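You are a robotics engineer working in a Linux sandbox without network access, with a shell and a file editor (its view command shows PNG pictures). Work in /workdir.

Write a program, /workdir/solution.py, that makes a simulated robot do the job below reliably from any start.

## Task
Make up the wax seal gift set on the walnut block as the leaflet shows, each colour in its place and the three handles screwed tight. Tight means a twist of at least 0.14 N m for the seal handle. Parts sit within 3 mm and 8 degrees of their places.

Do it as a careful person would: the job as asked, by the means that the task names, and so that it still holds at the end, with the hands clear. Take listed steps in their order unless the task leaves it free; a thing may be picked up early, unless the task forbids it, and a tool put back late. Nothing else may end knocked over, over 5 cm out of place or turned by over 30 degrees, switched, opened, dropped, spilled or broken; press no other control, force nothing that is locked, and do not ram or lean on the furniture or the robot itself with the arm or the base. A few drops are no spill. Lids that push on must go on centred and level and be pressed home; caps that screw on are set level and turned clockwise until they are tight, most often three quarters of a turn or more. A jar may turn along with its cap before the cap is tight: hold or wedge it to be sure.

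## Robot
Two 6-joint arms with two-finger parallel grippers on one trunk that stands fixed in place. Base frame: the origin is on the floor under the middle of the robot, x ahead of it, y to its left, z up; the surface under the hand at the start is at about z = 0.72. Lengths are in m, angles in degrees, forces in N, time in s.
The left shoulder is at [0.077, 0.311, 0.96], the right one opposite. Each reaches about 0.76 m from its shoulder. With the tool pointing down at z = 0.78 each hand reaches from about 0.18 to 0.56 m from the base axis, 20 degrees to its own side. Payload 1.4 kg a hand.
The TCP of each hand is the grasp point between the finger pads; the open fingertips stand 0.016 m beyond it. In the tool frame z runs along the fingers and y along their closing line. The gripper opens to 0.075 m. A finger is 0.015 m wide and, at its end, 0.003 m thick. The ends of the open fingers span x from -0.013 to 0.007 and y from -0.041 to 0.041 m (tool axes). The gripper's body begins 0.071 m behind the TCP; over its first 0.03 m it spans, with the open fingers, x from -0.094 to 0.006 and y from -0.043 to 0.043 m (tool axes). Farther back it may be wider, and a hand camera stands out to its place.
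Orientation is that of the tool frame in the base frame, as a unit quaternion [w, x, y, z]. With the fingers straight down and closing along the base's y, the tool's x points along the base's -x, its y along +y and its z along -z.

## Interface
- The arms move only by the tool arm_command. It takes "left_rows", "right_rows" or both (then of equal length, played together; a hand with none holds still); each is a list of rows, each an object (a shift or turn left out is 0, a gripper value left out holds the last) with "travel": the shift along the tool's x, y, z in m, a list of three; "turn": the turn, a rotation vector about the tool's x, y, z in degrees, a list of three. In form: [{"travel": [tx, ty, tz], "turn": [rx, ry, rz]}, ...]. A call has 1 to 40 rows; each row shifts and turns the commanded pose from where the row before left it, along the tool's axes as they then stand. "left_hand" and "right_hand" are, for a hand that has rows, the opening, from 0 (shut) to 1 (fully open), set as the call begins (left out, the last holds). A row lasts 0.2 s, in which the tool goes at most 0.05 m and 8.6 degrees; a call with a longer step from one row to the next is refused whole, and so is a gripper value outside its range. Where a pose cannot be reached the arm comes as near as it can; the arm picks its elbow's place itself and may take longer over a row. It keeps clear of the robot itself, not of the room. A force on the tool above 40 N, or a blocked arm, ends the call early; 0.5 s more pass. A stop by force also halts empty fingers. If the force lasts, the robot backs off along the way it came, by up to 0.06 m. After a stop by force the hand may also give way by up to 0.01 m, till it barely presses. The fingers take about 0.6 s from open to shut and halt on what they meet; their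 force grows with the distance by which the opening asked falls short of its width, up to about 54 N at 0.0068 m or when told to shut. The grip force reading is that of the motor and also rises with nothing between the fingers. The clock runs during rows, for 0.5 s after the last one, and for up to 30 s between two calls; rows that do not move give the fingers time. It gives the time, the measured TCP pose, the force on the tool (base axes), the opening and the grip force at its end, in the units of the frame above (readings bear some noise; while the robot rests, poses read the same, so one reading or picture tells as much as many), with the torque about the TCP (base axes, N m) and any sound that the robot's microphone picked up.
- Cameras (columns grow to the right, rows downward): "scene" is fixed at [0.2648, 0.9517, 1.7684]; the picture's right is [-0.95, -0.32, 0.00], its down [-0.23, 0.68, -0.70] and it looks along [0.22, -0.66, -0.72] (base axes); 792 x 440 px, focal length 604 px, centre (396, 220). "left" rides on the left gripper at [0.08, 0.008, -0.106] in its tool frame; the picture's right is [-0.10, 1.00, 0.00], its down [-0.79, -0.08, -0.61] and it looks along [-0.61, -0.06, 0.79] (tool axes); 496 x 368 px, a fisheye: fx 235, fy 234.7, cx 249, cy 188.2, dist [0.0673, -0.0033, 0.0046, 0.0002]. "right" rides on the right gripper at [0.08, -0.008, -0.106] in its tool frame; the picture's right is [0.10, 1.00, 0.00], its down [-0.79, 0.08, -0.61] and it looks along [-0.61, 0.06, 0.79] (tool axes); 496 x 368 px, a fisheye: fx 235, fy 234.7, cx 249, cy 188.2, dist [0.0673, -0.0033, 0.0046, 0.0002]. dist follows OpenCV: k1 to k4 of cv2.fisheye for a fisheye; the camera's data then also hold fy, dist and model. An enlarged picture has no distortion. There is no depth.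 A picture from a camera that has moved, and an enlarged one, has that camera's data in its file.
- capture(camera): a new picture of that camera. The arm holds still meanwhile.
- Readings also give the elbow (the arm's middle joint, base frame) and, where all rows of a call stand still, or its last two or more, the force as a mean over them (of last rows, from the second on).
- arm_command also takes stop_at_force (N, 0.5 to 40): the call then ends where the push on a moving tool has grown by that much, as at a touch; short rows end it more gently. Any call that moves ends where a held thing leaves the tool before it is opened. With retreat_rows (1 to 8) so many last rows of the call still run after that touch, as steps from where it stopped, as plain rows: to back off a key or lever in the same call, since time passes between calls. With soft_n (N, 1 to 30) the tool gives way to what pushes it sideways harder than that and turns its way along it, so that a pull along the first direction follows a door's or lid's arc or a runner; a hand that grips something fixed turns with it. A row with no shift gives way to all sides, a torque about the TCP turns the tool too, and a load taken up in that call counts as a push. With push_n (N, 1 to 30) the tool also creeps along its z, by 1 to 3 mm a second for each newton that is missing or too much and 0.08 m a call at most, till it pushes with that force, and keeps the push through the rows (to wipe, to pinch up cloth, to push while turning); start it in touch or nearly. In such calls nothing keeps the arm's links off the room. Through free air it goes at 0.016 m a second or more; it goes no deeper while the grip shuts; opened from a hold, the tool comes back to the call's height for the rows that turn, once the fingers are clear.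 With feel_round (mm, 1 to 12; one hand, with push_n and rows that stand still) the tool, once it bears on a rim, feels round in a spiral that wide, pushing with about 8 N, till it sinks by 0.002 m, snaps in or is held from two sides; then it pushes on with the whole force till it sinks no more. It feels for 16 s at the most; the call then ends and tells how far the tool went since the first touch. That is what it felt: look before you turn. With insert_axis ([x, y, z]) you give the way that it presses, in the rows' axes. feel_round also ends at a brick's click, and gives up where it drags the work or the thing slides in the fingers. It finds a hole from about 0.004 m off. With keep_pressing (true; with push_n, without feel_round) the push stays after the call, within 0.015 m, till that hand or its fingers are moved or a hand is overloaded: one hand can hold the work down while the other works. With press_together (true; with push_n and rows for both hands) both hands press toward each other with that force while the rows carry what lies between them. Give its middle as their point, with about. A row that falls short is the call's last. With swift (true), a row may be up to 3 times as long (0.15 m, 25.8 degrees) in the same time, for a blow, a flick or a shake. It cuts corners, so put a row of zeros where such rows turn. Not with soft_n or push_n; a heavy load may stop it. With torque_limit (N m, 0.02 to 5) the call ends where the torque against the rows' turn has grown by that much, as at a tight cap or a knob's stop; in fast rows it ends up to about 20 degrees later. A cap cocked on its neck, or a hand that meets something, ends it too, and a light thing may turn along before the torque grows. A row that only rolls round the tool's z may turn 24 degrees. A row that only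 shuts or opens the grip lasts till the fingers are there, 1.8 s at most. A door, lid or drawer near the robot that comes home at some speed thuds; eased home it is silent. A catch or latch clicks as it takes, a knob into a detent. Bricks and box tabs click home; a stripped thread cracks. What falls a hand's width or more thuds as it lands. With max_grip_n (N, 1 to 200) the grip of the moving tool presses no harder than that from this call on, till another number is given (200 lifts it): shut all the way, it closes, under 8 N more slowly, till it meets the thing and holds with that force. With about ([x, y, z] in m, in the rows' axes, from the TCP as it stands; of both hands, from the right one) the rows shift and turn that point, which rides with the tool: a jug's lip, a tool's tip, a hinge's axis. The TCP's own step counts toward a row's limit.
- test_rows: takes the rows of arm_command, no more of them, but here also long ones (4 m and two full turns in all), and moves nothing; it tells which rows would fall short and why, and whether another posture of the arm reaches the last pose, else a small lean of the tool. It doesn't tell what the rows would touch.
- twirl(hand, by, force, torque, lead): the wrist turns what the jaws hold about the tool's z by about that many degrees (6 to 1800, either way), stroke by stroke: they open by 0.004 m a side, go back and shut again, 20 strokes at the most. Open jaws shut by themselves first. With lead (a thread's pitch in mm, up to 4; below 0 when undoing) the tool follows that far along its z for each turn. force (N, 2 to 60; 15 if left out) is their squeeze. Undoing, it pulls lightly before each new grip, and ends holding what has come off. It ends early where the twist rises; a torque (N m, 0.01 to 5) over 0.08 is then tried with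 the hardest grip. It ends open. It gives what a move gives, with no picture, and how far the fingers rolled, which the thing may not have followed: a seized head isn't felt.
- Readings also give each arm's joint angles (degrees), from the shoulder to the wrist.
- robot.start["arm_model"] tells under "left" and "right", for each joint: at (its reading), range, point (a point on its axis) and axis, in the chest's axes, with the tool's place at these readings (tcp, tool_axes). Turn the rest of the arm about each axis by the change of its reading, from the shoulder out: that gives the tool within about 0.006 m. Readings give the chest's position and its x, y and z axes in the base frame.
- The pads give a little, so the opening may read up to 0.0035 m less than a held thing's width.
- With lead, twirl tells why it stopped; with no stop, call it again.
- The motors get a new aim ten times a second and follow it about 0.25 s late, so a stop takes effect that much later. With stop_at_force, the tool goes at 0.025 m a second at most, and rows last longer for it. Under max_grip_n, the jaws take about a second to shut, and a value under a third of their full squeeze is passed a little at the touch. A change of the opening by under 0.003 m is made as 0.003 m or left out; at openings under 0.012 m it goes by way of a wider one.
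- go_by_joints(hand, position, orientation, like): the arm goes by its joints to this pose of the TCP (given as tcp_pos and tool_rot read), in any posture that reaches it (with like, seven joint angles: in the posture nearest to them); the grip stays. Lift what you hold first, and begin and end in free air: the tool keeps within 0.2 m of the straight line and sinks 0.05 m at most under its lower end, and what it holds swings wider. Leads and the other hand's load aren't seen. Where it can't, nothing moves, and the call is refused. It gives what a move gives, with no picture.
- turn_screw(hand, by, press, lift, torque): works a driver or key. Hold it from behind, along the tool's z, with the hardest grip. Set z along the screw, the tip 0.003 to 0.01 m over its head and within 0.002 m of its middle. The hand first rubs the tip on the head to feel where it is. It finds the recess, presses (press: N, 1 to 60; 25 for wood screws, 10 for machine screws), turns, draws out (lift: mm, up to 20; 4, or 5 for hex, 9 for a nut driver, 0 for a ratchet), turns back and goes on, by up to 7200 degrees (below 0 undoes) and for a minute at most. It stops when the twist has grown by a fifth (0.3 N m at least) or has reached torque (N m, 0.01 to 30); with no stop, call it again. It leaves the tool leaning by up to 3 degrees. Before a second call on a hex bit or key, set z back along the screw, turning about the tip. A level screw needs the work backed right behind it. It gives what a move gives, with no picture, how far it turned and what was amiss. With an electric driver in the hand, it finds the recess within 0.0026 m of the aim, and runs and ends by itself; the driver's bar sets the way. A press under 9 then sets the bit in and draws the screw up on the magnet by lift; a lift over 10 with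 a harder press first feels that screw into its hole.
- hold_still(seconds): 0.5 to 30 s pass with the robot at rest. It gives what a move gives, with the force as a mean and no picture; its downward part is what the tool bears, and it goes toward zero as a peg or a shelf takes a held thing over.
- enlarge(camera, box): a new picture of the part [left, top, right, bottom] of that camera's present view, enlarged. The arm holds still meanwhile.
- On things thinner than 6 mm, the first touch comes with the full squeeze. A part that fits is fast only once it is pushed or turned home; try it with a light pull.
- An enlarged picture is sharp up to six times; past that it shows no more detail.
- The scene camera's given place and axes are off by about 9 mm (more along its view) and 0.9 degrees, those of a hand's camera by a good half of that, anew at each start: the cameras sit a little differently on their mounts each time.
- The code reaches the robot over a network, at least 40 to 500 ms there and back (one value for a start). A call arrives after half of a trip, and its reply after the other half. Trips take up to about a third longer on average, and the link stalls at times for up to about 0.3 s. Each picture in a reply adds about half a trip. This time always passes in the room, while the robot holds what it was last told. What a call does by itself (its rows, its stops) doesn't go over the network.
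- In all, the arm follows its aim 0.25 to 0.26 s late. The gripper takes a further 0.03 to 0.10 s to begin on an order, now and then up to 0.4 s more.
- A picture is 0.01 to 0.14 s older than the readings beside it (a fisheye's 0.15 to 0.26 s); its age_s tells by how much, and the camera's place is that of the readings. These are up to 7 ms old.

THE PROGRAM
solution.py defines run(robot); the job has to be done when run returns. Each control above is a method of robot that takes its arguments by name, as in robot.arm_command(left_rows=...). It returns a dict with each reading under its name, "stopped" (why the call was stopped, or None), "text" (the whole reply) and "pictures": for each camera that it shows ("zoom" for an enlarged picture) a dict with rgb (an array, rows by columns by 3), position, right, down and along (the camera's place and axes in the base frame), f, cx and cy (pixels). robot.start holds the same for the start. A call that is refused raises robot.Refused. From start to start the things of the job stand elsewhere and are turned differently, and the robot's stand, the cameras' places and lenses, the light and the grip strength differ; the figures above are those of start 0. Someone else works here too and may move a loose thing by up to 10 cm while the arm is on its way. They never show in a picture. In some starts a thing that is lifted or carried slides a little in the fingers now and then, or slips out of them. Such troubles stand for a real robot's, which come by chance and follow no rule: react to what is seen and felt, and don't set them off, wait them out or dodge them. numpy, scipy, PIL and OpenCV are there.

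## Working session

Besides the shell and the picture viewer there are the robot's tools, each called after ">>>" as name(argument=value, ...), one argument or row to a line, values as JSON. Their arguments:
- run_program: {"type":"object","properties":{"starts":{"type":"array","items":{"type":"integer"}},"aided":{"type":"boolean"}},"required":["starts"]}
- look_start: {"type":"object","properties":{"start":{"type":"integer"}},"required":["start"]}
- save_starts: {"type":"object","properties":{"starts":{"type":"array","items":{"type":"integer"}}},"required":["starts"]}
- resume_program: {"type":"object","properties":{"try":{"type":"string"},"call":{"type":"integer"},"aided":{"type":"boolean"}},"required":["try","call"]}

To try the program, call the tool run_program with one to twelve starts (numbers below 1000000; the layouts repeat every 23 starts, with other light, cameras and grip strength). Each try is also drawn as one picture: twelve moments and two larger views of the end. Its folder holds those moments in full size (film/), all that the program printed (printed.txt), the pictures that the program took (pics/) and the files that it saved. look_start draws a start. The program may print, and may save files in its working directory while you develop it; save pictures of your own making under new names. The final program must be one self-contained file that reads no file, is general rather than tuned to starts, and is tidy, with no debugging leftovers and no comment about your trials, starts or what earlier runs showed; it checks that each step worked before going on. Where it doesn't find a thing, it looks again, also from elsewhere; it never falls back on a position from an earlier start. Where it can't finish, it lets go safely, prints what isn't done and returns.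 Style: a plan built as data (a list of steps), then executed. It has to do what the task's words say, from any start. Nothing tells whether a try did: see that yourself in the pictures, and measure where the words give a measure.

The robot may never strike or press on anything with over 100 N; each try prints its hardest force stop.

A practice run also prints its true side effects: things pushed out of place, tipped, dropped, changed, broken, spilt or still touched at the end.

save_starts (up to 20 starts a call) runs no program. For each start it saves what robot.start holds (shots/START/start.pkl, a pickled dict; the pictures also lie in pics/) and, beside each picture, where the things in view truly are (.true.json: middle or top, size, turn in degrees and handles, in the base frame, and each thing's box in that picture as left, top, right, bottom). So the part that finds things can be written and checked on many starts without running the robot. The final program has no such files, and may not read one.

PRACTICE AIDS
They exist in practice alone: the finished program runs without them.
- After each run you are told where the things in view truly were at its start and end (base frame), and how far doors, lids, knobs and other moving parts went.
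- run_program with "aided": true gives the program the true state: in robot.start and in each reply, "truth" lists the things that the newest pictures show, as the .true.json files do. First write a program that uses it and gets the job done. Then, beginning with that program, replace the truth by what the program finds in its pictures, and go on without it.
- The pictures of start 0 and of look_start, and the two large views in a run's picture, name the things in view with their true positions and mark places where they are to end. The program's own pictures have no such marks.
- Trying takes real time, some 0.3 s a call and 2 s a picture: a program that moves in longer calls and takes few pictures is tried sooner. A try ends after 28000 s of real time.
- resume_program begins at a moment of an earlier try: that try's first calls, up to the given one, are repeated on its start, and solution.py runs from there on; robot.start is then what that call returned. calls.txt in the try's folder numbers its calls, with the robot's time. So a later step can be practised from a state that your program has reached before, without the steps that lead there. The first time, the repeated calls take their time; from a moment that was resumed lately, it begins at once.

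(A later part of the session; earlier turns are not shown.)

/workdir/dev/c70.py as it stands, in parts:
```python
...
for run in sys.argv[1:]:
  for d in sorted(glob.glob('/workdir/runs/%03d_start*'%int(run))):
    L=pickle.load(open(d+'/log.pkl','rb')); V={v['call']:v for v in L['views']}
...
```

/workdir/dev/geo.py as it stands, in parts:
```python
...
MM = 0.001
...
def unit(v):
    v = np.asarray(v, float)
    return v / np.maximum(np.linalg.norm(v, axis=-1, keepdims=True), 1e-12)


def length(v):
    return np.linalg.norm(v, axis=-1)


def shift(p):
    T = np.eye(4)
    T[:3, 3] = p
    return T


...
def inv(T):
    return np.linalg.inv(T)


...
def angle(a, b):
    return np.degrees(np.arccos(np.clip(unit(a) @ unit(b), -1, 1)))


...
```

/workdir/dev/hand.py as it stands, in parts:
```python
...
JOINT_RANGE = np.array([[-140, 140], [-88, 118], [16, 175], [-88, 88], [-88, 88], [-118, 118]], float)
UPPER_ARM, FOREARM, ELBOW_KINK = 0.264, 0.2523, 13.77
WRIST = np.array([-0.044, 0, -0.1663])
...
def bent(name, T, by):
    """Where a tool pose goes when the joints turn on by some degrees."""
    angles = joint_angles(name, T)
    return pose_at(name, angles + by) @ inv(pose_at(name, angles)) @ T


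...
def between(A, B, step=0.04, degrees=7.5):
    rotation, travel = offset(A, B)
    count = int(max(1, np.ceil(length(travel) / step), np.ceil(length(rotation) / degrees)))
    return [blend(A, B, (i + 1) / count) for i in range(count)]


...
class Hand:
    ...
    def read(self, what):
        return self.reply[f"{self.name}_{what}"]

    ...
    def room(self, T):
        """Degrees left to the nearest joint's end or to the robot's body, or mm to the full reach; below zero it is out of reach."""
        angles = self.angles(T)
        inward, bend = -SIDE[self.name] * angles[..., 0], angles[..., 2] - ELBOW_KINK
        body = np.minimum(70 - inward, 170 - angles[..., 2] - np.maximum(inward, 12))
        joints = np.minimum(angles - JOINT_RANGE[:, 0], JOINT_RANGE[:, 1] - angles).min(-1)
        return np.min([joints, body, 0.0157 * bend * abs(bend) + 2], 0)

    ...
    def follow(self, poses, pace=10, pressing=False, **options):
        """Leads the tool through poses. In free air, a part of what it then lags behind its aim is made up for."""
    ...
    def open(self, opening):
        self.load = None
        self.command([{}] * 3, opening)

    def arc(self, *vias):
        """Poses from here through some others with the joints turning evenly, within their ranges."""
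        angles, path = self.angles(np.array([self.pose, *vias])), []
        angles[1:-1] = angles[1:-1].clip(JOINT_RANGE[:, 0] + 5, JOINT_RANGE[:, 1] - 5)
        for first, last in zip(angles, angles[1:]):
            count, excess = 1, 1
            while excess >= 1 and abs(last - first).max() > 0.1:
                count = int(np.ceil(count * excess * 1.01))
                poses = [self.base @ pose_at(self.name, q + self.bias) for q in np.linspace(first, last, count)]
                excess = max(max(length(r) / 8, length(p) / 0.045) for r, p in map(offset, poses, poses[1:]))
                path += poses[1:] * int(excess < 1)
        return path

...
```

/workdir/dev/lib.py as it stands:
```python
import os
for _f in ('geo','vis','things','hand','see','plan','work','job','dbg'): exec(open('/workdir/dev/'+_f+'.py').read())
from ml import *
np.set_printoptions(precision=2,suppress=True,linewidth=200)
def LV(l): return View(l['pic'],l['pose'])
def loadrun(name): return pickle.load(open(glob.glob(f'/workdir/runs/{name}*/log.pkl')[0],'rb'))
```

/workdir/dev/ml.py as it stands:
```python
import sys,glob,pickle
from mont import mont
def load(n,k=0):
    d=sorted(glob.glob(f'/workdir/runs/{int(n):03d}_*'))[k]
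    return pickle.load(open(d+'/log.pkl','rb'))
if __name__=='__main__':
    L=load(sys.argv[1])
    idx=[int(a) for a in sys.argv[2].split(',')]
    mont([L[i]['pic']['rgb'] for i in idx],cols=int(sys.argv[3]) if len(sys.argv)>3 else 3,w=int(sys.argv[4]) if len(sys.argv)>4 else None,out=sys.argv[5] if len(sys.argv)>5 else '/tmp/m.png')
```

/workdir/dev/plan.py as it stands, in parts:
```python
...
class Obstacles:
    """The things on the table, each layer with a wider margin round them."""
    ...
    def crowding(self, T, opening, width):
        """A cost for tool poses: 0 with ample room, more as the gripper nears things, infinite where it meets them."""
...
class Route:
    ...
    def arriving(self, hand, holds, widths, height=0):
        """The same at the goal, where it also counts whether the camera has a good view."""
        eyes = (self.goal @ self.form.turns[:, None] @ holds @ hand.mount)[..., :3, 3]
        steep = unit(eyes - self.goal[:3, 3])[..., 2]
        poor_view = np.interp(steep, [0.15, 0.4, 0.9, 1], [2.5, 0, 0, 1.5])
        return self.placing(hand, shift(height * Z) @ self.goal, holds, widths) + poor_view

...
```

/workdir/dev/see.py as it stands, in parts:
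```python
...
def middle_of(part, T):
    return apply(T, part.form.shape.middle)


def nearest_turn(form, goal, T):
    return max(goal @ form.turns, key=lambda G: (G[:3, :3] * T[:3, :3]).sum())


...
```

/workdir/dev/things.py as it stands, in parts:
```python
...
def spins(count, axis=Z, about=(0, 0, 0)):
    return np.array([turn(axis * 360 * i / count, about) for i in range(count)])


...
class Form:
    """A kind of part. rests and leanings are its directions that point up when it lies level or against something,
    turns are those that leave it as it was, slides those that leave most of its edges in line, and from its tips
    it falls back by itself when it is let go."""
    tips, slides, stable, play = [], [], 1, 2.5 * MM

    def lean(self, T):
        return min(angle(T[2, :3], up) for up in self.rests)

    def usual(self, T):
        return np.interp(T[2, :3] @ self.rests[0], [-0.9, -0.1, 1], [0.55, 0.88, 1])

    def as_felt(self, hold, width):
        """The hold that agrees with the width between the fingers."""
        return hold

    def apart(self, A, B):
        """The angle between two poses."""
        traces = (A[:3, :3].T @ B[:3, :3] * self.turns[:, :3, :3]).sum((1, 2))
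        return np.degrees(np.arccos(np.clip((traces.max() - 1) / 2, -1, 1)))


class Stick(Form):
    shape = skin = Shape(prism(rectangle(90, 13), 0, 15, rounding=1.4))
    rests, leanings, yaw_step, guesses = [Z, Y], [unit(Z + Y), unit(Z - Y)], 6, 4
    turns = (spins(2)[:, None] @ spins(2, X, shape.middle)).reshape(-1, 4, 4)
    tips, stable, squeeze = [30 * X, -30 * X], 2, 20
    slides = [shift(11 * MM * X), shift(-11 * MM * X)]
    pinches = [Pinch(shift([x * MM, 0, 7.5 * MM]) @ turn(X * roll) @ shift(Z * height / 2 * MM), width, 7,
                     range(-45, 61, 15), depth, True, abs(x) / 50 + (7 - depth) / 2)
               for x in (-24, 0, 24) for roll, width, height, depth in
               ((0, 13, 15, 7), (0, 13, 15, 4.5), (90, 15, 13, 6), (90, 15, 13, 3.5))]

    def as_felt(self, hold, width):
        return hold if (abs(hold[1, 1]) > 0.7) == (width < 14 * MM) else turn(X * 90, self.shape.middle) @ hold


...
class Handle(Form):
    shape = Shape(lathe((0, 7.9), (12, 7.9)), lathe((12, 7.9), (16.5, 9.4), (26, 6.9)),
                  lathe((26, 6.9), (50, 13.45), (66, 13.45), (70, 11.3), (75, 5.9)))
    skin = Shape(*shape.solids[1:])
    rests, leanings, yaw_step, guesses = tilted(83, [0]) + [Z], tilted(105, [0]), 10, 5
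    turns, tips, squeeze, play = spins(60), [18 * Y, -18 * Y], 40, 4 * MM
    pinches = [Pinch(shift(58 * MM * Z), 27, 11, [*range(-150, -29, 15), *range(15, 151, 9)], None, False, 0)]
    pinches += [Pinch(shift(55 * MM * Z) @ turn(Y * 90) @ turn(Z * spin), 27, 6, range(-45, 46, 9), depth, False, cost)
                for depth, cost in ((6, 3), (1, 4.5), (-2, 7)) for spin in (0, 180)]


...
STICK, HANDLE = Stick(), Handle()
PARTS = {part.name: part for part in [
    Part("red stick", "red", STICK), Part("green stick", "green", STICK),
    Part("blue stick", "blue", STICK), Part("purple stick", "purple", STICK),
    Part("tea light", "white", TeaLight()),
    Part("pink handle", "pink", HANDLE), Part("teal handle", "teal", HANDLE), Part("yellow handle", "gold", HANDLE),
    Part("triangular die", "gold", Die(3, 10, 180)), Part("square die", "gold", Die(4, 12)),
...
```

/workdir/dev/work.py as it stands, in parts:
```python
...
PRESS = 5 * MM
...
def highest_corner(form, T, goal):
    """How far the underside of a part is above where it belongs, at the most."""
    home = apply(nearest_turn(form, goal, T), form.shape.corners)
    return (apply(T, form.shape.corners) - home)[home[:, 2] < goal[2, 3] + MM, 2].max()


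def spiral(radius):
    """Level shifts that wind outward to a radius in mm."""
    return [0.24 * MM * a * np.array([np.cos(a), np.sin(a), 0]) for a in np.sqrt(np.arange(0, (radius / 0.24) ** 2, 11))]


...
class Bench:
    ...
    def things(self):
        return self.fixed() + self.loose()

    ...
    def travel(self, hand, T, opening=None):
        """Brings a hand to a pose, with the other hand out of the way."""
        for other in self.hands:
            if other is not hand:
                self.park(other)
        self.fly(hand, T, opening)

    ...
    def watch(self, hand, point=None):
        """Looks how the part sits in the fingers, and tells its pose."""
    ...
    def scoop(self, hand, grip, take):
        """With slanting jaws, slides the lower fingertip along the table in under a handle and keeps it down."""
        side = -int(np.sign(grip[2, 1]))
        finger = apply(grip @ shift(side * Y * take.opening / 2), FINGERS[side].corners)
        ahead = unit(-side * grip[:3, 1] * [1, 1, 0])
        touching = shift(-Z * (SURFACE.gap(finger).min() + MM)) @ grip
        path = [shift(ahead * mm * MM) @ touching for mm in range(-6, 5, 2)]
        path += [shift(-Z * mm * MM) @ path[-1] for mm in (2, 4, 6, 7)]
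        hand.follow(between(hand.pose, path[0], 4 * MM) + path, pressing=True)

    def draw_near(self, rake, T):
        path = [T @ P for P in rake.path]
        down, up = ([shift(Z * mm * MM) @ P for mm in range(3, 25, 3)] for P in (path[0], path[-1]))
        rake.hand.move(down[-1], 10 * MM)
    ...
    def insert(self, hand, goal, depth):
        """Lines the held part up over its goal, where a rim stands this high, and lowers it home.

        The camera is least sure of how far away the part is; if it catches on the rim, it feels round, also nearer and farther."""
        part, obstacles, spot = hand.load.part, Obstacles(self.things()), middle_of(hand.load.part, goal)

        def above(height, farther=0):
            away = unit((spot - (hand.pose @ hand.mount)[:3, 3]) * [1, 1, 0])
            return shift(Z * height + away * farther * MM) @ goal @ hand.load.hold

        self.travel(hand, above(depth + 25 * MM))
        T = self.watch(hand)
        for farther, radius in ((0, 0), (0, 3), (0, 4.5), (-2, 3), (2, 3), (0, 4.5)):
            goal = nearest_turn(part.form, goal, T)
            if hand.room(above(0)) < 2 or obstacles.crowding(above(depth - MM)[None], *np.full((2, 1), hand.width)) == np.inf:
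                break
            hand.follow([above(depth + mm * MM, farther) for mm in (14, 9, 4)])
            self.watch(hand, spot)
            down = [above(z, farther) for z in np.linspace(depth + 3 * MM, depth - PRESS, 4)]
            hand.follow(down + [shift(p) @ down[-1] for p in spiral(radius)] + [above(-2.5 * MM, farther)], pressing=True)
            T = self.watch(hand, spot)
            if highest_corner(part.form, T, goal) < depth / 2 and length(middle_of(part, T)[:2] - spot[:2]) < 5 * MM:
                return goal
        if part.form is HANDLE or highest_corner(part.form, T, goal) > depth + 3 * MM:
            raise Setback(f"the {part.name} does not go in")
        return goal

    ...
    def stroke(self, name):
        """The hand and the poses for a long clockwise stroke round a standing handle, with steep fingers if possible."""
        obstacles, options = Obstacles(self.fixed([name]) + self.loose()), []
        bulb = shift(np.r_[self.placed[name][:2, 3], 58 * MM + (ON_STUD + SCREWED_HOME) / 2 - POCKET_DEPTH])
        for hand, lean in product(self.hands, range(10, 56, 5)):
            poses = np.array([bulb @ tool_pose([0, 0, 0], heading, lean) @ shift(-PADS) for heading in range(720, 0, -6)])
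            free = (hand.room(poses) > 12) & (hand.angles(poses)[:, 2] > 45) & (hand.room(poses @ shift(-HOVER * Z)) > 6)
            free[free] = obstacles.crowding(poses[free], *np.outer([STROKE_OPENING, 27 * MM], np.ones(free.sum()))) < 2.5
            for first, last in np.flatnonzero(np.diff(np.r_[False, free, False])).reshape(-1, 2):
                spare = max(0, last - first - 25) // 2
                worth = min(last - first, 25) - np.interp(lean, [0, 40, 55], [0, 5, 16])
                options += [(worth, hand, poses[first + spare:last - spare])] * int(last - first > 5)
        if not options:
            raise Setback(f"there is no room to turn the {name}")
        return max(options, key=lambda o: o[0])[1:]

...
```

```bash
cd /workdir/dev; cat c63.py | head -30; OMP_NUM_THREADS=1 python3 c63.py 30 | cut -c1-220
```

```text
import re,glob,sys,pickle,numpy as np
np.set_printoptions(precision=1,suppress=True,linewidth=220)
num=lambda s:np.array([float(x) for x in re.findall(r'-?\d+\.?\d*',s)])
for d in sorted(glob.glob('/workdir/runs/%03d_*'%int(sys.argv[1]))):
    V={v['call']:v for v in pickle.load(open(d+'/log.pkl','rb'))['views']}
    L=open(d+'/trace.txt').read().split('\n'); cur=None; R=[]
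    for l in L:
        if ' stroke ' in l: cur=dict(h=l[9:].strip(),p=[],s=[],err=[],q=[],n=0); R.append(cur)
        elif 'STEP' in l: cur=None
        elif cur is not None:
            if ' pressed ' in l: cur['p'].append(num(l.split('pressed')[1])[:9])
            if ' settle ' in l: cur['s'].append(num(l.split('settle')[1])[1])
            if ' gap ' in l: cur['err'].append(num(l.split('err')[1])[:3]); cur['q'].append(V[int(l.split()[0])]['joints']); cur['n']+=1
    for c in R:
        p=np.array(c['p'])[:6]
        if len(p): print(d.split('start')[1],c['h'][7:],'n',c['n']-4,'elbow',[int(c['q'][i][3]) for i in (3,2,1)],'errEnd',c['err'][1],'first',p[0,:3],'mean',p[:,:3].mean(0),'ry%.1f'%p[:,4].mean(),'F',p[:,6:9].mean(0),'settle',np.sort(c['s'])[-3:])
1 right 120 lean40 n 14 elbow [52, 80, 41] errEnd [-0.5  1.7 -0.8] first [ 2.2 -0.6  5.4] mean [ 1.7 -0.4  4.5] ry-0.5 F [-3.4 -2.6  3.1] settle []
1 right 138 lean35 n 12 elbow [47, 83, 45] errEnd [-0.9  2.   0.3] first [ 1.4 -0.3  4.7] mean [ 0.2 -0.   3.4] ry0.1 F [-4.5 -2.7  2.9] settle [1.  3.1]
1 right 150 lean15 n 11 elbow [43, 54, 44] errEnd [-1.6  0.2 -1.3] first [-1.2  0.1  5.3] mean [0.  0.7 3.6] ry-0.0 F [-2.1 -1.3  3.5] settle []
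10 left 150 lean35 n 12 elbow [46, 87, 45] errEnd [-0.5  4.4  0.1] first [-0.1  0.3  2.3] mean [0.5 0.3 2.4] ry-0.3 F [-3.4  1.1  1.9] settle []
10 left 126 lean35 n 14 elbow [44, 77, 42] errEnd [-0.7  4.6 -0.9] first [ 0.7 -0.2  3.4] mean [ 1.  -0.3  4.1] ry0.1 F [-3.7  1.8  3.4] settle [0.1]
10 left 156 lean10 n 11 elbow [68, 66, 65] errEnd [-1.7  3.9  0.6] first [-0.8  0.2  4.9] mean [-0.7  0.2  4.6] ry0.0 F [-0.   0.2  6.4] settle [0.5]
25 left 120 lean40 n 14 elbow [47, 78, 45] errEnd [-2.4  2.4 -1. ] first [ 1.4 -0.5  2.4] mean [ 1.4 -1.7  3.6] ry-0.1 F [-2.7  0.5  3.6] settle []
25 right 126 lean35 n 14 elbow [44, 76, 43] errEnd [-2.6  1.5  0.6] first [-0.2  1.   2.6] mean [0.2 0.1 3.6] ry-0.2 F [-4.2 -2.8  3.9] settle []
25 left 150 lean15 n 12 elbow [48, 59, 48] errEnd [ 0.   1.  -1.1] first [ 0.1 -0.   2.4] mean [ 0.7 -0.3  2.5] ry-0.3 F [-0.1 -0.1  4.4] settle [1.]
28 right 150 lean25 n 12 elbow [48, 74, 46] errEnd [ 0.3  1.2 -1.2] first [0.8 0.3 4.3] mean [0.2 0.9 2.4] ry-0.2 F [-1.3 -0.5  3.6] settle []
28 right 150 lean10 n 12 elbow [45, 47, 47] errEnd [-0.5  1.7  0.8] first [-0.4  0.6  4.4] mean [-0.4 -0.   5. ] ry-0.0 F [1.9 0.  7.4] settle []
28 right 156 lean10 n 11 elbow [71, 70, 72] errEnd [-0.8 -0.3 -0.9] first [0.3 1.  2. ] mean [-0.3  0.3  3.4] ry-0.3 F [1.7 0.5 5.4] settle []
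3 left 132 lean40 n 13 elbow [46, 87, 51] errEnd [-1.   3.2 -0.2] first [-1.2 -1.9  5.8] mean [ 0.2 -1.3  3.6] ry-0.1 F [-2.4  1.2  2.6] settle [1.3]
3 left 108 lean40 n 16 elbow [46, 78, 53] errEnd [-0.5  3.6 -0.8] first [ 1.7 -2.   5.3] mean [ 1.3 -1.8  5.2] ry-0.2 F [-3.8  1.7  4. ] settle [0.2]
3 left 156 lean10 n 11 elbow [53, 54, 54] errEnd [-1.3  3.3  1.1] first [-0.6  0.2  6.5] mean [-0.7  1.1  5.1] ry-0.1 F [-1.1  0.5  5.5] settle []
31 right 126 lean40 n 14 elbow [50, 84, 48] errEnd [-0.6  1.2 -1.1] first [0.4 1.2 2.3] mean [0.8 1.  2.3] ry-0.1 F [-4.  -3.7  1.9] settle []
31 right 150 lean35 n 12 elbow [48, 87, 44] errEnd [-1.8  1.7  0.2] first [ 3.6 -2.3  9.7] mean [0.4 0.5 5.2] ry-0.3 F [-3.6 -2.2  4.6] settle [1.2]
31 right 156 lean10 n 11 elbow [47, 49, 48] errEnd [-1.7 -1.7  0.9] first [0.2 1.  3.6] mean [-0.5  0.9  4.2] ry-0.1 F [-1.4 -1.3  4.1] settle []
34 left 108 lean40 n 16 elbow [43, 73, 45] errEnd [-1.4  2.8 -1.4] first [ 1.4 -3.2  6.3] mean [ 0.8 -0.3  2.9] ry-0.3 F [-4.4  1.2  1.8] settle []
34 left 96 lean45 n 18 elbow [44, 72, 46] errEnd [-0.9  3.6 -1.6] first [ 1.4 -2.4  6.5] mean [ 0.9 -0.6  4.8] ry-0.1 F [-4.4  2.1  3.8] settle []
34 left 150 lean25 n 12 elbow [41, 72, 44] errEnd [-1.3  3.5 -0.4] first [1.6 1.2 3.3] mean [0.4 0.1 3.9] ry0.0 F [-2.8  0.6  3.4] settle [1.2]
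4 right 150 lean35 n 12 elbow [50, 87, 43] errEnd [-0.8  1.7 -0.1] first [ 0.6 -0.2  4.4] mean [ 0.3 -0.3  3.9] ry-0.2 F [-2.5 -1.2  3.9] settle []
4 right 150 lean15 n 12 elbow [47, 56, 44] errEnd [0.4 1.7 1.1] first [-1.3  1.4  4.3] mean [-0.7  0.3  2.9] ry0.3 F [-1.8 -0.6  3.8] settle [0.5]
4 right 156 lean10 n 11 elbow [70, 69, 67] errEnd [ 0.1 -0.2  0.2] first [-0.8 -0.7  4.7] mean [-0.2  0.   4.4] ry-0.2 F [-0.3 -0.1  6. ] settle [0.8]
7 right 138 lean40 n 12 elbow [50, 88, 46] errEnd [-0.9  0.9 -1.2] first [ 2.4 -2.9  7.1] mean [ 1.4 -1.2  4.6] ry-0.7 F [-3.3 -2.1  3.2] settle []
7 right 150 lean30 n 12 elbow [45, 82, 47] errEnd [-0.8  1.7  0.4] first [0.6 0.  6.6] mean [-0.1 -0.1  5.6] ry-0.2 F [-3.3 -0.9  5.8] settle []
7 right 156 lean10 n 11 elbow [56, 57, 57] errEnd [-0.6 -1.5  1.2] first [-0.2  0.   2.5] mean [-0.3 -0.9  2.5] ry-0.1 F [-1.  -0.8  4.6] settle []
9 left 108 lean40 n 16 elbow [45, 74, 44] errEnd [-0.7  1.3 -2.1] first [1.1 0.4 1.4] mean [ 1.  -0.3  2.6] ry-0.4 F [-1.5  1.   1.9] settle []
9 right 120 lean40 n 14 elbow [52, 80, 42] errEnd [-2.1  0.4 -1.7] first [ 4.2 -2.2  7.4] mean [ 2.  -0.7  4.5] ry-0.4 F [0.6 1.  3.9] settle [1.]
9 left 150 lean35 n 12 elbow [45, 89, 49] errEnd [ 0.6  2.6 -0.5] first [ 1.1 -0.2  3.2] mean [ 1.5 -0.2  3.5] ry-0.2 F [-4.7  2.3  1.3] settle []
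```

```bash
cd /workdir/runs; grep -n "SETBACK" -B16 -A12 030_start1/trace.txt | cut -c1-200; grep -n "SETBACK" -B32 -A6 030_start4/trace.txt | cut -c1-200
```

```text
364-470  816    fit square die q0.87 at [ 35.6 -40.1  -6.6] t1.2 moved [ 0.  -1.2 -2.4] [-0.7 -0.1  0.2] TRUE[ 2  1 -1] t0
365-470  816    fit teal handle q0.75 at [ 35.4 -40.2   8.6] t1.8 moved [-0.1  3.1  0.1] [ 2.2  0.  -0.7] TRUE[0 1 1] t0
366-470  816   gap -0.7 err [-0.1 -0.7 -1.1] F [-2.8, -2.4, -0.1] M [0.02, 0.05, 0.04]
367-473  824   shut w25.2 g39.2 F [1.3, 1.2, 2.1]
368-475  828   pressed [2.4 5.2 2.9] [ 1.3 -1.4  2.5] F [1.4, -0.5, 2.4] M [0.02, -0.04, 0.3] w25.6
369-477  830    loc q0.40 shown0.48 [0.2 0.1 0.2] [ 0.2 -0.9 -0.5]
370-477  830    fit square die q0.76 at [ 35.8 -40.1  -6.8] t0.7 moved [ 0.4 -0.5 -3.2] [-0.3 -0.2 -0. ] TRUE[ 1  1 -1] t0
371-477  830    fit teal handle q0.76 at [ 35.7 -40.1   8.7] t2.0 moved [-2.2  1.4 -0.3] [ 1.1  1.5 -0.5] TRUE[1 0 1] t0
372-477  830   gap -0.5 err [ 0.2 -0.9 -0.5] F [0.7, -0.3, -0.4] M [0.02, -0.01, 0.08]
373-479  832 STEP 14 the pink handle tight on the hexagonal die cpu 68
374-482  839    see pink hand 0.90 [-147 -308  -13] t93 TRUE[ 8  2 -1] t94
375-482  839  take right  cost 1.6 w27 open49 lean33 roll2 skew0 room18
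376-485  845    see pink hand 0.77 [-146 -306  -13] t95 TRUE[ 7  0 -1] t94; yellow ha 0.33 [ -29 -375   -8] t104
377-485  845  take right  cost 0.8 w27 open49 lean35 roll-2 skew0 room15
378-490  853   shut w25.6 g36.8 F [-1.8, -0.6, 0.6]
379-491  854   ! right F [ 0.7  0.1 -2.1] stopped in row 4 (right hand): the held thing left the tool; the commanded pose is now the measured one stopped in row 4 (right hand): the held thing left the
380:491  854 SETBACK the pink handle has slipped
381-491  854 RECOVER 
382:492  856 SETBACK the pink handle has slipped
383-495  859 STEP 14 the pink handle tight on the hexagonal die cpu 70
384-498  865    see pink hand 0.90 [-188 -349  -16] t83 TRUE[9 3 0] t83; yellow ha 0.77 [ -25 -377   -9] t103 TRUE[ 9  3 -2] t100
385-498  865  take right  cost 0.6 w27 open49 lean8 roll0 skew0 room20
386-501  870    see pink hand 0.83 [-187 -348  -16] t84 TRUE[8 2 0] t83
387-501  870  take right  cost -0.7 w27 open49 lean9 roll-0 skew0 room19
388-507  878   shut w25.6 g36.8 F [1.4, 0.1, 0.6]
389-509  880   lag [-0.2  0.6 -2. ]
390-510  880    fit pink handle q0.75 at [-157.6 -369.9   23.2] t84.9 moved [-0.1  0.   0.1] [-1.5  1.3 -0.7] TRUE[7 1 0] t84
391-510  880  put True [  36.  -100.    14.2] r[  0.   0. -84.]
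392-513  889    loc q0.40 shown0.68 [0.1 0.3 0.1] [ 3.7 -1.5  1.7]
393-513  889    anchor right 11 innov [0.1 0.3 0.1] [ 3.7 -1.5  1.7] bias [-1.8  0.2  0.6  0.1 -1.6 -2.2] base [525.8   5.6 744.9]
394-513  889    fit pink handle q0.62 at [  41.1 -104.3   44.8] t1.0 moved [-0.  -0.  -2.6] [-0.1 -0.1  0.3] TRUE[2 1 1] t0
395:513  889 SETBACK the pink handle does not go in
396-513  889 RECOVER 
397-515  891  put False [-189.6 -280.5  -19.7] r[ 73.  -55.   75.5]
398-519  911    fit pink handle q0.78 at [-190.2 -278.6   21.6] t83.6 moved [-0.1  1.  -0.1] [-0.1  0.4 -0.3] TRUE[ 7 -1  0] t83
399-522  916   ! right F [-1.8  0.9 12.2]  
400-523  916   ! right F [-1.4 -0.7 12. ]  
401-523  916   pressed [-0.3 -0.1  2. ] [ 0.3  0.4 -0.2] F [-1.4, -0.7, 12.0] M [0.11, 0.0, -0.03] w25.6
402-529  924 STEP 14 the pink handle tight on the hexagonal die cpu 79
403-532  931    see pink hand 0.79 [-184 -319  -16] t85 TRUE[8 1 0] t84
404-532  931  take right  cost 0.8 w27 open49 lean35 roll-6 skew0 room45
405-535  938    see pink hand 0.82 [-186 -318  -16] t87 TRUE[10  0  0] t84
406-535  938  take right  cost -0.7 w27 open49 lean36 roll-3 skew0 room47
407-540  945   shut w25.6 g35.3 F [0.9, -0.3, -0.2]
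146-257  438   lag [1.2 0.8 2.4]
147-258  438    loc q0.44 shown0.53 [ 0.1  0.1 -0.1] [-0.6 -0.9 -0.8]
148-258  438    anchor left 8 innov [-0.4 -0.  -0.5] [ 0.5  1.5 -1.9] bias [ 0.6  0.7 -1.2 -0.5 -1.4 -0. ] base [522.5 -77.8 749.4]
149-258  438    fit purple stick q0.76 at [ 2.5 14.9  5.5] t0.1 moved [-0.2  0.2 -0. ] [ 1.8 -0.1 -0.3] TRUE[ 4 -1 -2] t2
150-260  444   pressed [1.6 0.5 4.5] [ 0.  -0.1  0.1] F [0.9, -2.3, 6.9] M [0.04, 0.06, 0.0] w11.8
151-261  444    loc q0.42 shown0.51 [ 0.  -0.2 -0. ] [0.5 0.3 0.9]
152-261  444    fit purple stick q0.74 at [ 1.6 15.7 -1.5] t4.0 moved [-0.8 -3.6  0.3] [-1.2 -0.   2.2] TRUE[ 5 -1 -2] t5
153-261  444   corner 8.5
154-263  448   lag [-0.1  0.3  1.3]
155-264  448    loc q0.42 shown0.51 [0.1 0.1 0.2] [-0.2 -0.4 -1.1]
156-264  448    anchor left 9 innov [-0.3 -0.2 -0.2] [ 1.   1.1 -1.7] bias [ 0.7  0.8 -1.3 -0.5 -1.4  0. ] base [522.9 -77.8 749.4]
157-264  448    fit purple stick q0.81 at [ 1.6 14.9  4.1] t0.4 moved [-0.4  0.  -0.1] [ 1.7 -0.1 -0.2] TRUE[ 3 -1 -2] t2
158-267  461   pressed [1.  0.3 4.6] [ 0.  -0.4  0.2] F [0.8, -2.2, 5.7] M [0.0, 0.03, 0.0] w11.8
159-268  461    loc q0.40 shown0.50 [-0.1  0.  -0.1] [ 0.3 -0.   1.1]
160-268  461    fit purple stick q0.75 at [ 1.5 15.2 -1.7] t4.0 moved [-0.4 -3.6  0.1] [-0.4 -0.1  1.7] TRUE[ 4 -1 -2] t5
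161-268  461   corner 8.2
162-268  461   corner 8.2
163-272  467    loc q0.45 shown0.60 [-0.   0.1  0.2] [-0.8  0.9 -2.1]
164-272  467    anchor left 10 innov [-0.4 -0.  -0.1] [ 0.4  1.8 -2.4] bias [ 0.7  0.9 -1.6 -0.3 -1.5  0.1] base [523.5 -78.  750.1]
165-272  467    fit purple stick q0.84 at [ 1.3 15.1 -0.2] t4.0 moved [-1.6 -3.7  0.2] [0.8 0.3 6.6] TRUE[ 4  0 -3] t5
166-272  467  sits purple stick False 9.0
167-277  482    loc q0.42 shown0.67 [-0.6  0.4  0. ] [ 0.2  0.6 -0.2]
168-277  482    fit purple stick q0.79 at [ 3.6 14.1 -1.2] t3.7 moved [-0.7 -3.6  0.7] [ 3.1 -0.8  5.6] TRUE[ 2  1 -2] t5
169-277  482  sits purple stick False 8.4
170-280  486    loc q0.44 shown0.69 [-0.6 -0.  -0. ] [-0.9  0.8  0.1]
171-280  486    anchor right 8 innov [-0.6 -0.  -0. ] [-0.9  0.8  0.1] bias [ 2.2  0.1  0.3 -0.7 -1.3  2. ] base [510.2 -59.4 747.5]
172-280  486    fit purple stick q0.80 at [ 4.5 14.2 -2.2] t3.5 moved [ 0.2 -3.5  1. ] [ 4.1 -0.8  4.6] TRUE[ 1  1 -1] t5
173-280  486  sits purple stick False 7.9
174-283  492    loc q0.42 shown0.68 [-0.3 -0.  -0.4] [ 0.1 -0.4 -1.5]
175-283  492    anchor right 9 innov [-0.3 -0.  -0.4] [ 0.1 -0.4 -1.5] bias [ 2.2  0.1  0.3 -0.8 -1.3  2. ] base [510.5 -59.6 747.3]
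176-283  492    fit purple stick q0.78 at [ 2.9 15.1 -0.1] t3.9 moved [-1.4 -3.6  0.2] [2.4 0.3 6.6] TRUE[ 3  0 -3] t5
177-283  492  sits purple stick False 9.2
178:283  492 SETBACK not in place: purple stick
179-283  492 RECOVER 
180-286  496 STEP 5 the purple stick in slot 4 cpu 53
181-289  500    loc q0.40 shown0.79 [-0.3 -0.2  0.1] [-1.1  0.6  0.2]
182-289  500    anchor right 10 innov [-0.3 -0.2  0.1] [-1.1  0.6  0.2] bias [ 2.2  0.1  0.4 -0.9 -1.4  2. ] base [510.5 -59.5 746.6]
183-289  500    see purple st 0.73 [ 4 15  5] t5 TRUE[ 1  0 -1] t5
184-289  500  take right  cost 0.2 w13 open27 lean35 roll0 skew0 room39
```

```bash
cd /workdir/dev; mkdir -p old/v030; cp geo.py vis.py things.py hand.py see.py plan.py work.py job.py tr.py old/v030/; python3 - <<'E'
def sub(f,a,b):
    s=open(f).read(); assert s.count(a)==1,(f,a,s.count(a)); open(f,'w').write(s.replace(a,b))
sub('hand.py','''        """Poses from here through some others with the joints turning evenly, within their ranges."""
        angles, path = self.angles(np.array([self.pose, *vias])), []
        angles[1:-1] = angles[1:-1].clip(JOINT_RANGE[:, 0] + 5, JOINT_RANGE[:, 1] - 5)
''','''        """Poses from here through some others with the joints turning evenly, within their ranges and the elbow bent."""
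        angles, path = self.angles(np.array([self.pose, *vias])), []
        on_way = angles[1:-1]
        on_way[:, 2] = np.maximum(on_way[:, 2], ELBOW_KINK)
        on_way[:, 1:4] += np.outer(np.maximum(BENT_ELBOW - on_way[:, 2], 0), [-0.5, 1, -0.5])
        on_way[:] = on_way.clip(JOINT_RANGE[:, 0] + 5, JOINT_RANGE[:, 1] - 5)
''')
sub('hand.py','UPPER_ARM, FOREARM, ELBOW_KINK = 0.264, 0.2523, 13.77','UPPER_ARM, FOREARM, ELBOW_KINK, BENT_ELBOW = 0.264, 0.2523, 13.77, 45')
sub('work.py','(hand.angles(poses)[:, 2] > 45)','(hand.angles(poses)[:, 2] > BENT_ELBOW)')
sub('things.py','''    it falls back by itself when it is let go."""
    tips, slides, stable, play = [], [], 1, 2.5 * MM
''','''    it falls back by itself when it is let go. views tells how ill it is judged, by the sight's angle to the vertical."""
    tips, slides, stable, play = [], [], 1, 2.5 * MM
    views = [0, 25, 66, 81], [1.5, 0, 0, 2.5]
''')
sub('things.py','''    slides = [shift(11 * MM * X), shift(-11 * MM * X)]
''','''    slides = [shift(11 * MM * X), shift(-11 * MM * X)]
    views = [0, 25, 54, 63, 81], [1.5, 0, 0, 1.5, 3.5]
''')
sub('things.py','''    turns, tips, squeeze, play = spins(60), [18 * Y, -18 * Y], 40, 4 * MM
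''','''    turns, tips, squeeze, play = spins(60), [18 * Y, -18 * Y], 40, 4 * MM
    views = [9, 15, 25, 66, 81], [8, 1, 0, 0, 2.5]
''')
sub('plan.py','''        steep = unit(eyes - self.goal[:3, 3])[..., 2]
        poor_view = np.interp(steep, [0.15, 0.4, 0.9, 1], [2.5, 0, 0, 1.5])
''','''        poor_view = np.interp(angle(eyes - self.goal[:3, 3], Z), *self.form.views)
''')
sub('work.py','''        path += [shift(-Z * mm * MM) @ path[-1] for mm in (2, 4, 6, 7)]
        hand.follow(between(hand.pose, path[0], 4 * MM) + path, pressing=True)
''','''        hand.follow(between(hand.pose, path[0], 4 * MM) + path, pressing=True)
        for mm in (3, 5, 7):
            if hand.read("contact_force")[2] < 9:
                hand.follow([shift(-Z * mm * MM) @ path[-1]], pressing=True)
''')
sub('work.py','''        The camera is least sure of how far away the part is; if it catches on the rim, it feels round, also nearer and farther."""
        part, obstacles, spot = hand.load.part, Obstacles(self.things()), middle_of(hand.load.part, goal)

        def above(height, farther=0):
            away = unit((spot - (hand.pose @ hand.mount)[:3, 3]) * [1, 1, 0])
            return shift(Z * height + away * farther * MM) @ goal @ hand.load.hold

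        self.travel(hand, above(depth + 25 * MM))
        T = self.watch(hand)
        for farther, radius in ((0, 0), (0, 3), (0, 4.5), (-2, 3), (2, 3), (0, 4.5)):
            goal = nearest_turn(part.form, goal, T)
            if hand.room(above(0)) < 2 or obstacles.crowding(above(depth - MM)[None], *np.full((2, 1), hand.width)) == np.inf:
                break
            hand.follow([above(depth + mm * MM, farther) for mm in (14, 9, 4)])
            self.watch(hand, spot)
            down = [above(z, farther) for z in np.linspace(depth + 3 * MM, depth - PRESS, 4)]
            hand.follow(down + [shift(p) @ down[-1] for p in spiral(radius)] + [above(-2.5 * MM, farther)], pressing=True)
            T = self.watch(hand, spot)
            if highest_corner(part.form, T, goal) < depth / 2 and length(middle_of(part, T)[:2] - spot[:2]) < 5 * MM:
                return goal
''','''        A part that catches on the rim is tried again toward the side on which it has sunk. If it has stayed level,
        it feels round, also nearer and farther, which the camera is least sure of."""
        part, obstacles, spot = hand.load.part, Obstacles(self.things()), middle_of(hand.load.part, goal)
        aside, sunk = np.zeros(3), False

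        def above(height):
            return shift(Z * height + aside) @ goal @ hand.load.hold

        self.travel(hand, above(depth + 25 * MM))
        T = self.watch(hand)
        away = unit((spot - (hand.pose @ hand.mount)[:3, 3]) * [1, 1, 0])
        for farther, radius in ((0, 0), (0, 3), (0, 4.5), (-2, 3), (4, 3), (-2, 4.5)):
            goal, aside = nearest_turn(part.form, goal, T), aside + (0 if sunk else away * farther * MM)
            if hand.room(above(0)) < 2 or obstacles.crowding(above(depth - MM)[None], *np.full((2, 1), hand.width)) == np.inf:
                break
            hand.follow([above(depth + mm * MM) for mm in (14, 9, 4)])
            self.watch(hand, spot)
            down = [above(z) for z in np.linspace(depth + 3 * MM, depth - PRESS, 4)]
            hand.follow(down + [shift(p) @ down[-1] for p in spiral(radius)] + [above(-2.5 * MM)], pressing=True)
            T = self.watch(hand, spot)
            if highest_corner(part.form, T, goal) < depth / 2 and length(middle_of(part, T)[:2] - spot[:2]) < 5 * MM:
                return goal
            up = (T @ inv(goal))[:3, 2]
            sunk = part.form is STICK and angle(up, Z) > 2.5
            aside = aside + sunk * 2 * MM * unit(up * [1, 1, 0])
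''')
E
grep -n "corner" -B2 /workdir/runs/030_start{34,28,10}/trace.txt /workdir/runs/025_start{11,0,8,6}/trace.txt | grep -A1 "stick" | grep -v "^--" | awk '/fit/{f=$0} /corner/{if($NF>3.4)print $NF, f}' | sed -E 's/\/workdir\/runs\///; s/trace.txt-[0-9]+-//' | cut -c1-170
```

```text
7.3 030_start34/113  195    fit red stick q0.80 at [  0.  106.1   0.2] t2.2 moved [2.3 0.4 0.2] [-0.5  0.5  0.8] TRUE[ 0  0 -1] t177
5.5 030_start34/178  278    fit blue stick q0.83 at [-0.4 45.7 -3.6] t3.0 moved [-0.3 -3.   0. ] [-1.2  0.1  0.7] TRUE[ 2  0 -1] t3
6.9 030_start34/212  326    fit purple stick q0.74 at [-1.1 14.5 -2.1] t2.7 moved [-0.2 -2.5  0. ] [-0.9  0.1  0.8] TRUE[ 3 -1 -1] t3
8.5 030_start34/218  335    fit purple stick q0.77 at [ 7.9 14.5 -1.6] t4.1 moved [ 0.  -2.4  0.1] [-0.4 -0.   0.5] TRUE[ 4  0 -1] t5
8.7 030_start34/224  347    fit purple stick q0.76 at [ 7.6 14.5 -1.6] t4.4 moved [ 0.1 -2.8  0.1] [-0.6  0.1  0.7] TRUE[ 4 -1 -2] t5
4.7 030_start34/230  356    fit purple stick q0.78 at [-2.2 15.4 -3. ] t1.2 moved [ 0.3 -1.5  0.1] [ 0.1  0.1 -0. ] TRUE[ 4 -1 -2] t1
8.9 030_start34/237  366    fit purple stick q0.80 at [ 7.9 14.4 -1.1] t4.1 moved [-0.1 -3.3  0.1] [-0.5  0.   0.9] TRUE[ 5  0 -2] t5
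5.9 030_start28/192  346    fit purple stick q0.66 at [-0.6 14.4 -2.2] t1.6 moved [-0.4 -1.7  0.1] [0.7 0.1 2.1] TRUE[ 2  0 -2] t4
8.4 030_start28/198  358    fit purple stick q0.71 at [ 3.8 14.3 -1.9] t4.3 moved [-0.3 -3.6 -0.1] [-0.5 -0.1  1.4] TRUE[ 4  0 -2] t5
8.1 030_start28/205  375    fit purple stick q0.72 at [ 3.8 14.1 -2.1] t4.4 moved [-0.3 -3.9 -0. ] [-0.2 -0.1  1.6] TRUE[ 3  0 -1] t5
8.5 030_start10/114  181    fit green stick q0.78 at [ 1.8 75.1 -0.3] t2.6 moved [-1.2 -2.   0.5] [ 0.5 -0.3 -0.1] TRUE[ 3  0 -3] t5
7.2 025_start11/113  220    fit red stick q0.82 at [  0.1 104.2   0.2] t2.2 moved [-2.1  0.2 -0. ] [ 0.  -0.2  0.2] TRUE[ 0 -1 -1] t177
7.1 025_start11/119  229    fit red stick q0.75 at [  1.9 103.9  -0. ] t1.1 moved [-1.4  0.3  0. ] [ 0.3 -0.2 -0.2] TRUE[0 0 0] t179
7.5 025_start11/125  242    fit red stick q0.77 at [  3.3 103.9   0.3] t0.5 moved [-0.3  0.4  0. ] [ 0.4 -0.1 -0.2] TRUE[ 0  0 -1] t180
5.3 025_start11/160  283    fit green stick q0.83 at [ 1.3 75.5 -4.3] t3.5 moved [ 0.5 -3.5  0.2] [-0.5  0.2  0.8] TRUE[ 0 -1  0] t3
6.2 025_start11/195  333    fit blue stick q0.79 at [ 0.1 44.9 -3.3] t3.4 moved [-0.3 -3.7  0.2] [ 0.4 -0.1 -0.3] TRUE[ 2 -1 -1] t4
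6.2 025_start11/231  384    fit purple stick q0.67 at [-1.4 14.9 -1.4] t1.0 moved [-0.2 -1.3  0.1] [-0.4 -0.   0.2] TRUE[ 4 -1 -1] t1
8.6 025_start11/237  393    fit purple stick q0.69 at [ 6.1 15.2 -0.4] t2.8 moved [-0.  -1.2  0.1] [-0.9  0.1  0.3] TRUE[ 4 -1 -1] t3
8.8 025_start11/243  405    fit purple stick q0.71 at [ 2.4 14.9 -0.5] t3.1 moved [ 0.  -2.4 -0.1] [-0.2 -0.   0.4] TRUE[ 4 -1 -1] t3
6.0 025_start11/250  415    fit purple stick q0.62 at [-2.4 16.2 -1.1] t0.4 moved [-0.1  0.2 -0.1] [-0.4  0.   0.2] TRUE[ 4 -1 -1] t1
8.9 025_start11/256  424    fit purple stick q0.73 at [ 6.5 15.1 -0.2] t2.9 moved [ 0.3 -1.9 -0.1] [-0.7  0.1  0.5] TRUE[ 5 -1 -1] t4
8.9 025_start11/262  436    fit purple stick q0.73 at [ 4.4 15.  -0.4] t3.2 moved [ 0.2 -2.4 -0.1] [-0.3  0.   0.5] TRUE[ 5 -1 -1] t4
7.9 025_start0/179  331    fit blue stick q0.77 at [ 4.1 47.9  0.7] t0.9 moved [0.5 1.3 0.2] [ 0.9  0.2 -0.9] TRUE[ 1  0 -1] t179
7.9 025_start0/186  341    fit blue stick q0.78 at [ 5.1 49.4  0.7] t0.7 moved [ 0.2  2.  -0. ] [ 1.   0.2 -1.3] TRUE[ 2  1 -1] t180
4.7 025_start0/192  354    fit blue stick q0.73 at [-1.6 44.3 -4.2] t2.7 moved [-0.7 -2.2  0.1] [-0.8 -0.1  0.8] TRUE[3 1 0] t177
6.6 025_start8/150  260    fit blue stick q0.70 at [-0.2 45.  -2.9] t3.5 moved [-1.3 -3.4  0.3] [ 0.1 -0.2 -0. ] TRUE[ 3  0 -2] t4
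8.0 025_start8/185  307    fit purple stick q0.65 at [ 5.4 14.9 -2.2] t4.2 moved [ 0.4 -3.4  0. ] [-0.2  0.1  0.2] TRUE[ 3 -1 -1] t5
5.5 025_start8/191  316    fit purple stick q0.66 at [-0.8 14.6 -3.4] t2.7 moved [-0.2 -3.3  0.1] [ 0.5 -0.2 -0.3] TRUE[ 2 -1 -1] t3
8.6 025_start8/197  328    fit purple stick q0.71 at [ 4.9 14.7 -1. ] t3.6 moved [-0.8 -2.2 -0.2] [-0.9  0.   0.7] TRUE[ 5 -1 -2] t5
7.5 025_start6/ 91  195    fit red stick q0.60 at [  0.6 102.9   0.6] t1.2 moved [-1.5  0.2  0.2] [ 1.3 -0.1 -1.1] TRUE[ 0 -1 -1] t10
8.7 025_start6/153  282    fit blue stick q0.72 at [ 3.5 45.  -1.2] t3.9 moved [-0.5 -2.8 -0.2] [-1.7  0.2  1. ] TRUE[ 5 -1 -2] t5
6.3 025_start6/187  328    fit purple stick q0.73 at [-2.4 15.  -2.4] t2.5 moved [-0.1 -2.4 -0. ] [-1.   0.1  0.4] TRUE[ 4 -1 -2] t4
8.3 025_start6/194  338    fit purple stick q0.80 at [ 4.5 15.  -1.6] t3.9 moved [-0.1 -2.6 -0.1] [ 0.  -0.1  0. ] TRUE[ 4 -1 -2] t5
```

```bash
cd /workdir/dev; cat > c71.py <<'E'
from lib import *
import sys,re
num=lambda s:np.array([float(x) for x in re.findall(r'-?\d+\.?\d*',s)])
R=[]
for run in sys.argv[1:]:
  for d in sorted(glob.glob('/workdir/runs/%03d_start*'%int(run))):
    L=pickle.load(open(d+'/log.pkl','rb')); V={v['call']:v for v in L['views']}; calls=sorted(V)
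    cur=None; n=0
    for l in open(d+'/trace.txt'):
        if ' put True' in l: cur=num(l.split('True')[1])[:3]*MM; n=0
        elif 'STEP' in l or ' stroke' in l: cur=None
        elif ' pressed ' in l: pr=num(l.split('pressed')[1])
        elif cur is not None and 'corner' in l:
            c=int(l.split()[0]); v=V[c]; u=V[calls[calls.index(c)-1]]; n+=1
            if not u['items']: continue
            name,T,q=v['items'][-1]; _,U,_=u['items'][-1]; f=PARTS[name].form
            tool=v['pose']@inv(v['mount']); fw=unit(tool[:3,2]*[1,1,0]); aw=unit((cur-v['pose'][:3,3])*[1,1,0]); side=np.cross(Z,aw)
            low=lambda T:(middle_of(PARTS[name],T) if f is STICK else T[:3,3])-cur
            R.append(dict(d=d.split('/')[-1],c=c,n=n,name=name,ok=float(l.split()[-1])<(2 if f is HANDLE else 3.4),lean=angle(tool[:3,2],-Z),fw=fw@aw,hover=[low(U)@aw*1e3,low(U)@side*1e3],end=[low(T)@aw*1e3,low(T)@side*1e3],lag=[pr[:3]@aw,pr[:3]@side,pr[2]],hand=v['hand']))
for k in ('handle','stick','die','light'):
    S=[r for r in R if k in r['name'] and r['n']==1]
    for ok in (True,False):
        s=[r for r in S if r['ok']==ok]
        if s: print(k,ok,len(s),*['%s %s±%s'%(key,np.mean([r[key] for r in s],0).round(1),np.std([r[key] for r in s],0).round(1)) for key in ('hover','end','lag','lean')])
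    for r in S:
        if not r['ok']: print('    ',r['d'],r['c'],r['hand'],'lean %.0f fw %.1f'%(r['lean'],r['fw']),*[np.round(r[key],1) for key in ('hover','end','lag')])
E
OMP_NUM_THREADS=1 python3 c71.py 25 30
```

```text
handle True 41 hover [-0.7  0.1]±[0.9 1. ] end [-0.  -0.1]±[1.8 0.5] lag [ 0.3 -0.1  2.1]±[0.5 0.5 0.5] lean 53.0±6.2
handle False 14 hover [-0.4  0.3]±[1.8 1.5] end [ 2.2 -1.4]±[1.6 2.1] lag [ 2.7 -0.8  5.5]±[1.2 1.2 0.6] lean 57.9±8.0
     025_start10 356 right lean 50 fw 1.0 [-1.2 -0.5] [ 1.4 -5.5] [ 2.2 -3.3  5.6]
     025_start11 482 right lean 60 fw 1.0 [ 1.2 -2.2] [ 2.  -3.8] [ 3.1 -2.7  5.8]
     025_start11 710 right lean 51 fw 1.0 [-1.4  0.5] [ 2.2 -5.2] [ 2.2 -1.9  4.9]
     025_start2 798 right lean 70 fw 1.0 [-2.3  0.4] [ 5.2 -1.2] [ 3.  -1.4  5.9]
     025_start3 433 right lean 51 fw 1.0 [-1.8 -1.5] [-0.6 -1.7] [ 1.1 -0.2  5.3]
     030_start1 323 right lean 62 fw 1.0 [0.9 1.5] [ 4.5 -2.3] [ 3.1 -0.9  5.8]
     030_start1 719 right lean 68 fw 1.0 [0.2 0.8] [-0.6 -1.3] [ 2.4 -0.3  4.9]
     030_start25 586 right lean 42 fw 1.0 [4.5 3.1] [ 1.5 -0.3] [1.3 0.  4. ]
     030_start28 557 right lean 62 fw 1.0 [-1.2  0.3] [ 4.3 -1.1] [ 3.9 -1.5  5.4]
     030_start28 755 right lean 53 fw 1.0 [-2.7  2.3] [2.  1.5] [5.8 0.7 5.8]
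     030_start3 658 right lean 52 fw 1.0 [ 0.  -1.9] [1.4 0.1] [2.1 0.1 5.4]
     030_start31 530 right lean 70 fw 1.0 [0.4 1.2] [2.9 1.1] [ 1.  -0.3  5.8]
     030_start34 896 left lean 61 fw 1.0 [-0.8 -0.4] [2.3 1.2] [2.6 0.9 5.6]
     030_start7 777 right lean 59 fw 1.0 [-0.8  0.3] [ 2.2 -0.4] [ 4.  -0.7  6.4]
stick True 61 hover [-0.4  0. ]±[0.9 0.8] end [-0.5  0. ]±[1.  0.4] lag [0.1 0.  2.3]±[0.6 0.5 0.4] lean 22.5±7.5
stick False 21 hover [-0.9  0.1]±[1.1 1. ] end [-0.   0.1]±[1.9 0.8] lag [0.2 0.2 5.3]±[1.6 0.6 1.7] lean 26.6±6.4
     025_start0 179 right lean 32 fw 1.0 [-0.6  0.2] [4.3 2.6] [3.5 1.4 8.4]
     025_start11 113 left lean 15 fw 1.0 [-1.5 -0. ] [ 0.2 -0.5] [-0.2  0.9  7.8]
     025_start11 160 left lean 31 fw 1.0 [-0.6 -0.9] [0.8 0.6] [ 1.2 -0.   3.3]
     025_start11 195 left lean 31 fw 1.0 [-2.   1.3] [-0.4 -0.1] [-0.7  0.   5. ]
     025_start11 231 left lean 30 fw 1.0 [-1.8  0. ] [-1.5 -0.2] [-1.2  0.6  5.9]
     025_start3 203 left lean 18 fw 0.9 [ 0.6 -2.1] [-1.7  0.5] [-0.3  0.4  3.1]
     025_start6 91 left lean 21 fw 1.0 [-4.   0.3] [ 0.6 -1.9] [-0.5  0.4  9. ]
     025_start6 153 left lean 32 fw 1.0 [-0.2  0.2] [3.  0.3] [ 3.7 -1.1  5.9]
     025_start6 187 left lean 31 fw 1.0 [0.  0.1] [-2.7 -0.2] [-1.4  1.1  5.4]
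     025_start8 150 left lean 32 fw 1.0 [-2.   1.3] [-0.7  0. ] [-1.1  0.   4.6]
     025_start8 185 left lean 32 fw 1.0 [-1.1  1.3] [4.8 0.4] [ 3.9 -0.9  5.7]
     030_start10 114 left lean 19 fw 1.0 [-0.7 -0.7] [1.4 0.4] [0.4 0.5 7. ]
     030_start28 192 left lean 31 fw 1.0 [-0.4  1. ] [-0.8 -0.6] [-0.5  1.1  4.1]
     030_start3 168 left lean 17 fw 1.0 [-0.6 -1.1] [-1.4 -0.6] [-0.5  0.6  3.4]
     030_start3 202 left lean 18 fw 0.9 [ 1.  -1.1] [-1.6  0.4] [-0.6  0.2  3.2]
     030_start31 175 left lean 31 fw 1.0 [-1.7  1. ] [-1.2  0.1] [-0.9 -0.   4.6]
     030_start34 113 left lean 15 fw 1.0 [0.4 1.5] [-0.   0.8] [-0.1  0.3  7. ]
     030_start34 178 left lean 31 fw 1.0 [0.6 2.1] [-0.8  0.7] [0.3 0.3 3.6]
     030_start34 212 left lean 30 fw 1.0 [-1.6 -0.6] [-1.4 -0.5] [-0.7 -0.   4.8]
     030_start4 255 left lean 32 fw 1.0 [-0.3 -0.7] [-0.6  0.9] [ 1.  -0.3  4.5]
     030_start4 311 right lean 30 fw 1.0 [-1.5 -0.4] [-0.8 -0.3] [-1.5 -0.3  5.7]
die True 54 hover [-1.2 -0. ]±[1.5 1.2] end [-0.1 -0.1]±[0.8 0.4] lag [-0.3  0.   2.1]±[0.6 0.6 0.3] lean 34.4±8.1
die False 6 hover [-0.3 -0.1]±[0.6 1.2] end [0.3 0.1]±[1.3 0.3] lag [ 0.  -0.6  6.4]±[0.9 0.4 0.6] lean 33.6±4.8
     025_start2 329 right lean 40 fw 1.0 [0.4 1.5] [-0.5  0.2] [-0.1 -0.2  5.3]
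     025_start7 352 right lean 30 fw 1.0 [-0.4 -1.2] [0.5 0.3] [-0.7 -0.6  6.9]
     030_start10 309 right lean 41 fw 1.0 [ 0.5 -1.9] [ 2.7 -0.2] [ 1.6 -1.1  6.1]
     030_start25 315 right lean 30 fw 1.0 [-0.6  1.1] [-1.5  0.3] [-0.9  0.1  6.4]
     030_start4 411 right lean 31 fw 1.0 [-0.6  0.4] [ 1.1 -0.5] [ 0.5 -0.8  6.6]
     030_start7 287 right lean 30 fw 1.0 [-1.4 -0.3] [-0.5  0.4] [-0.4 -1.   6.9]
light True 20 hover [-1.4  1. ]±[1.  1.4] end [-0.7  0.1]±[1.2 0.6] lag [0.1 0.2 2.5]±[0.6 0.6 0.4] lean 30.7±1.0
```

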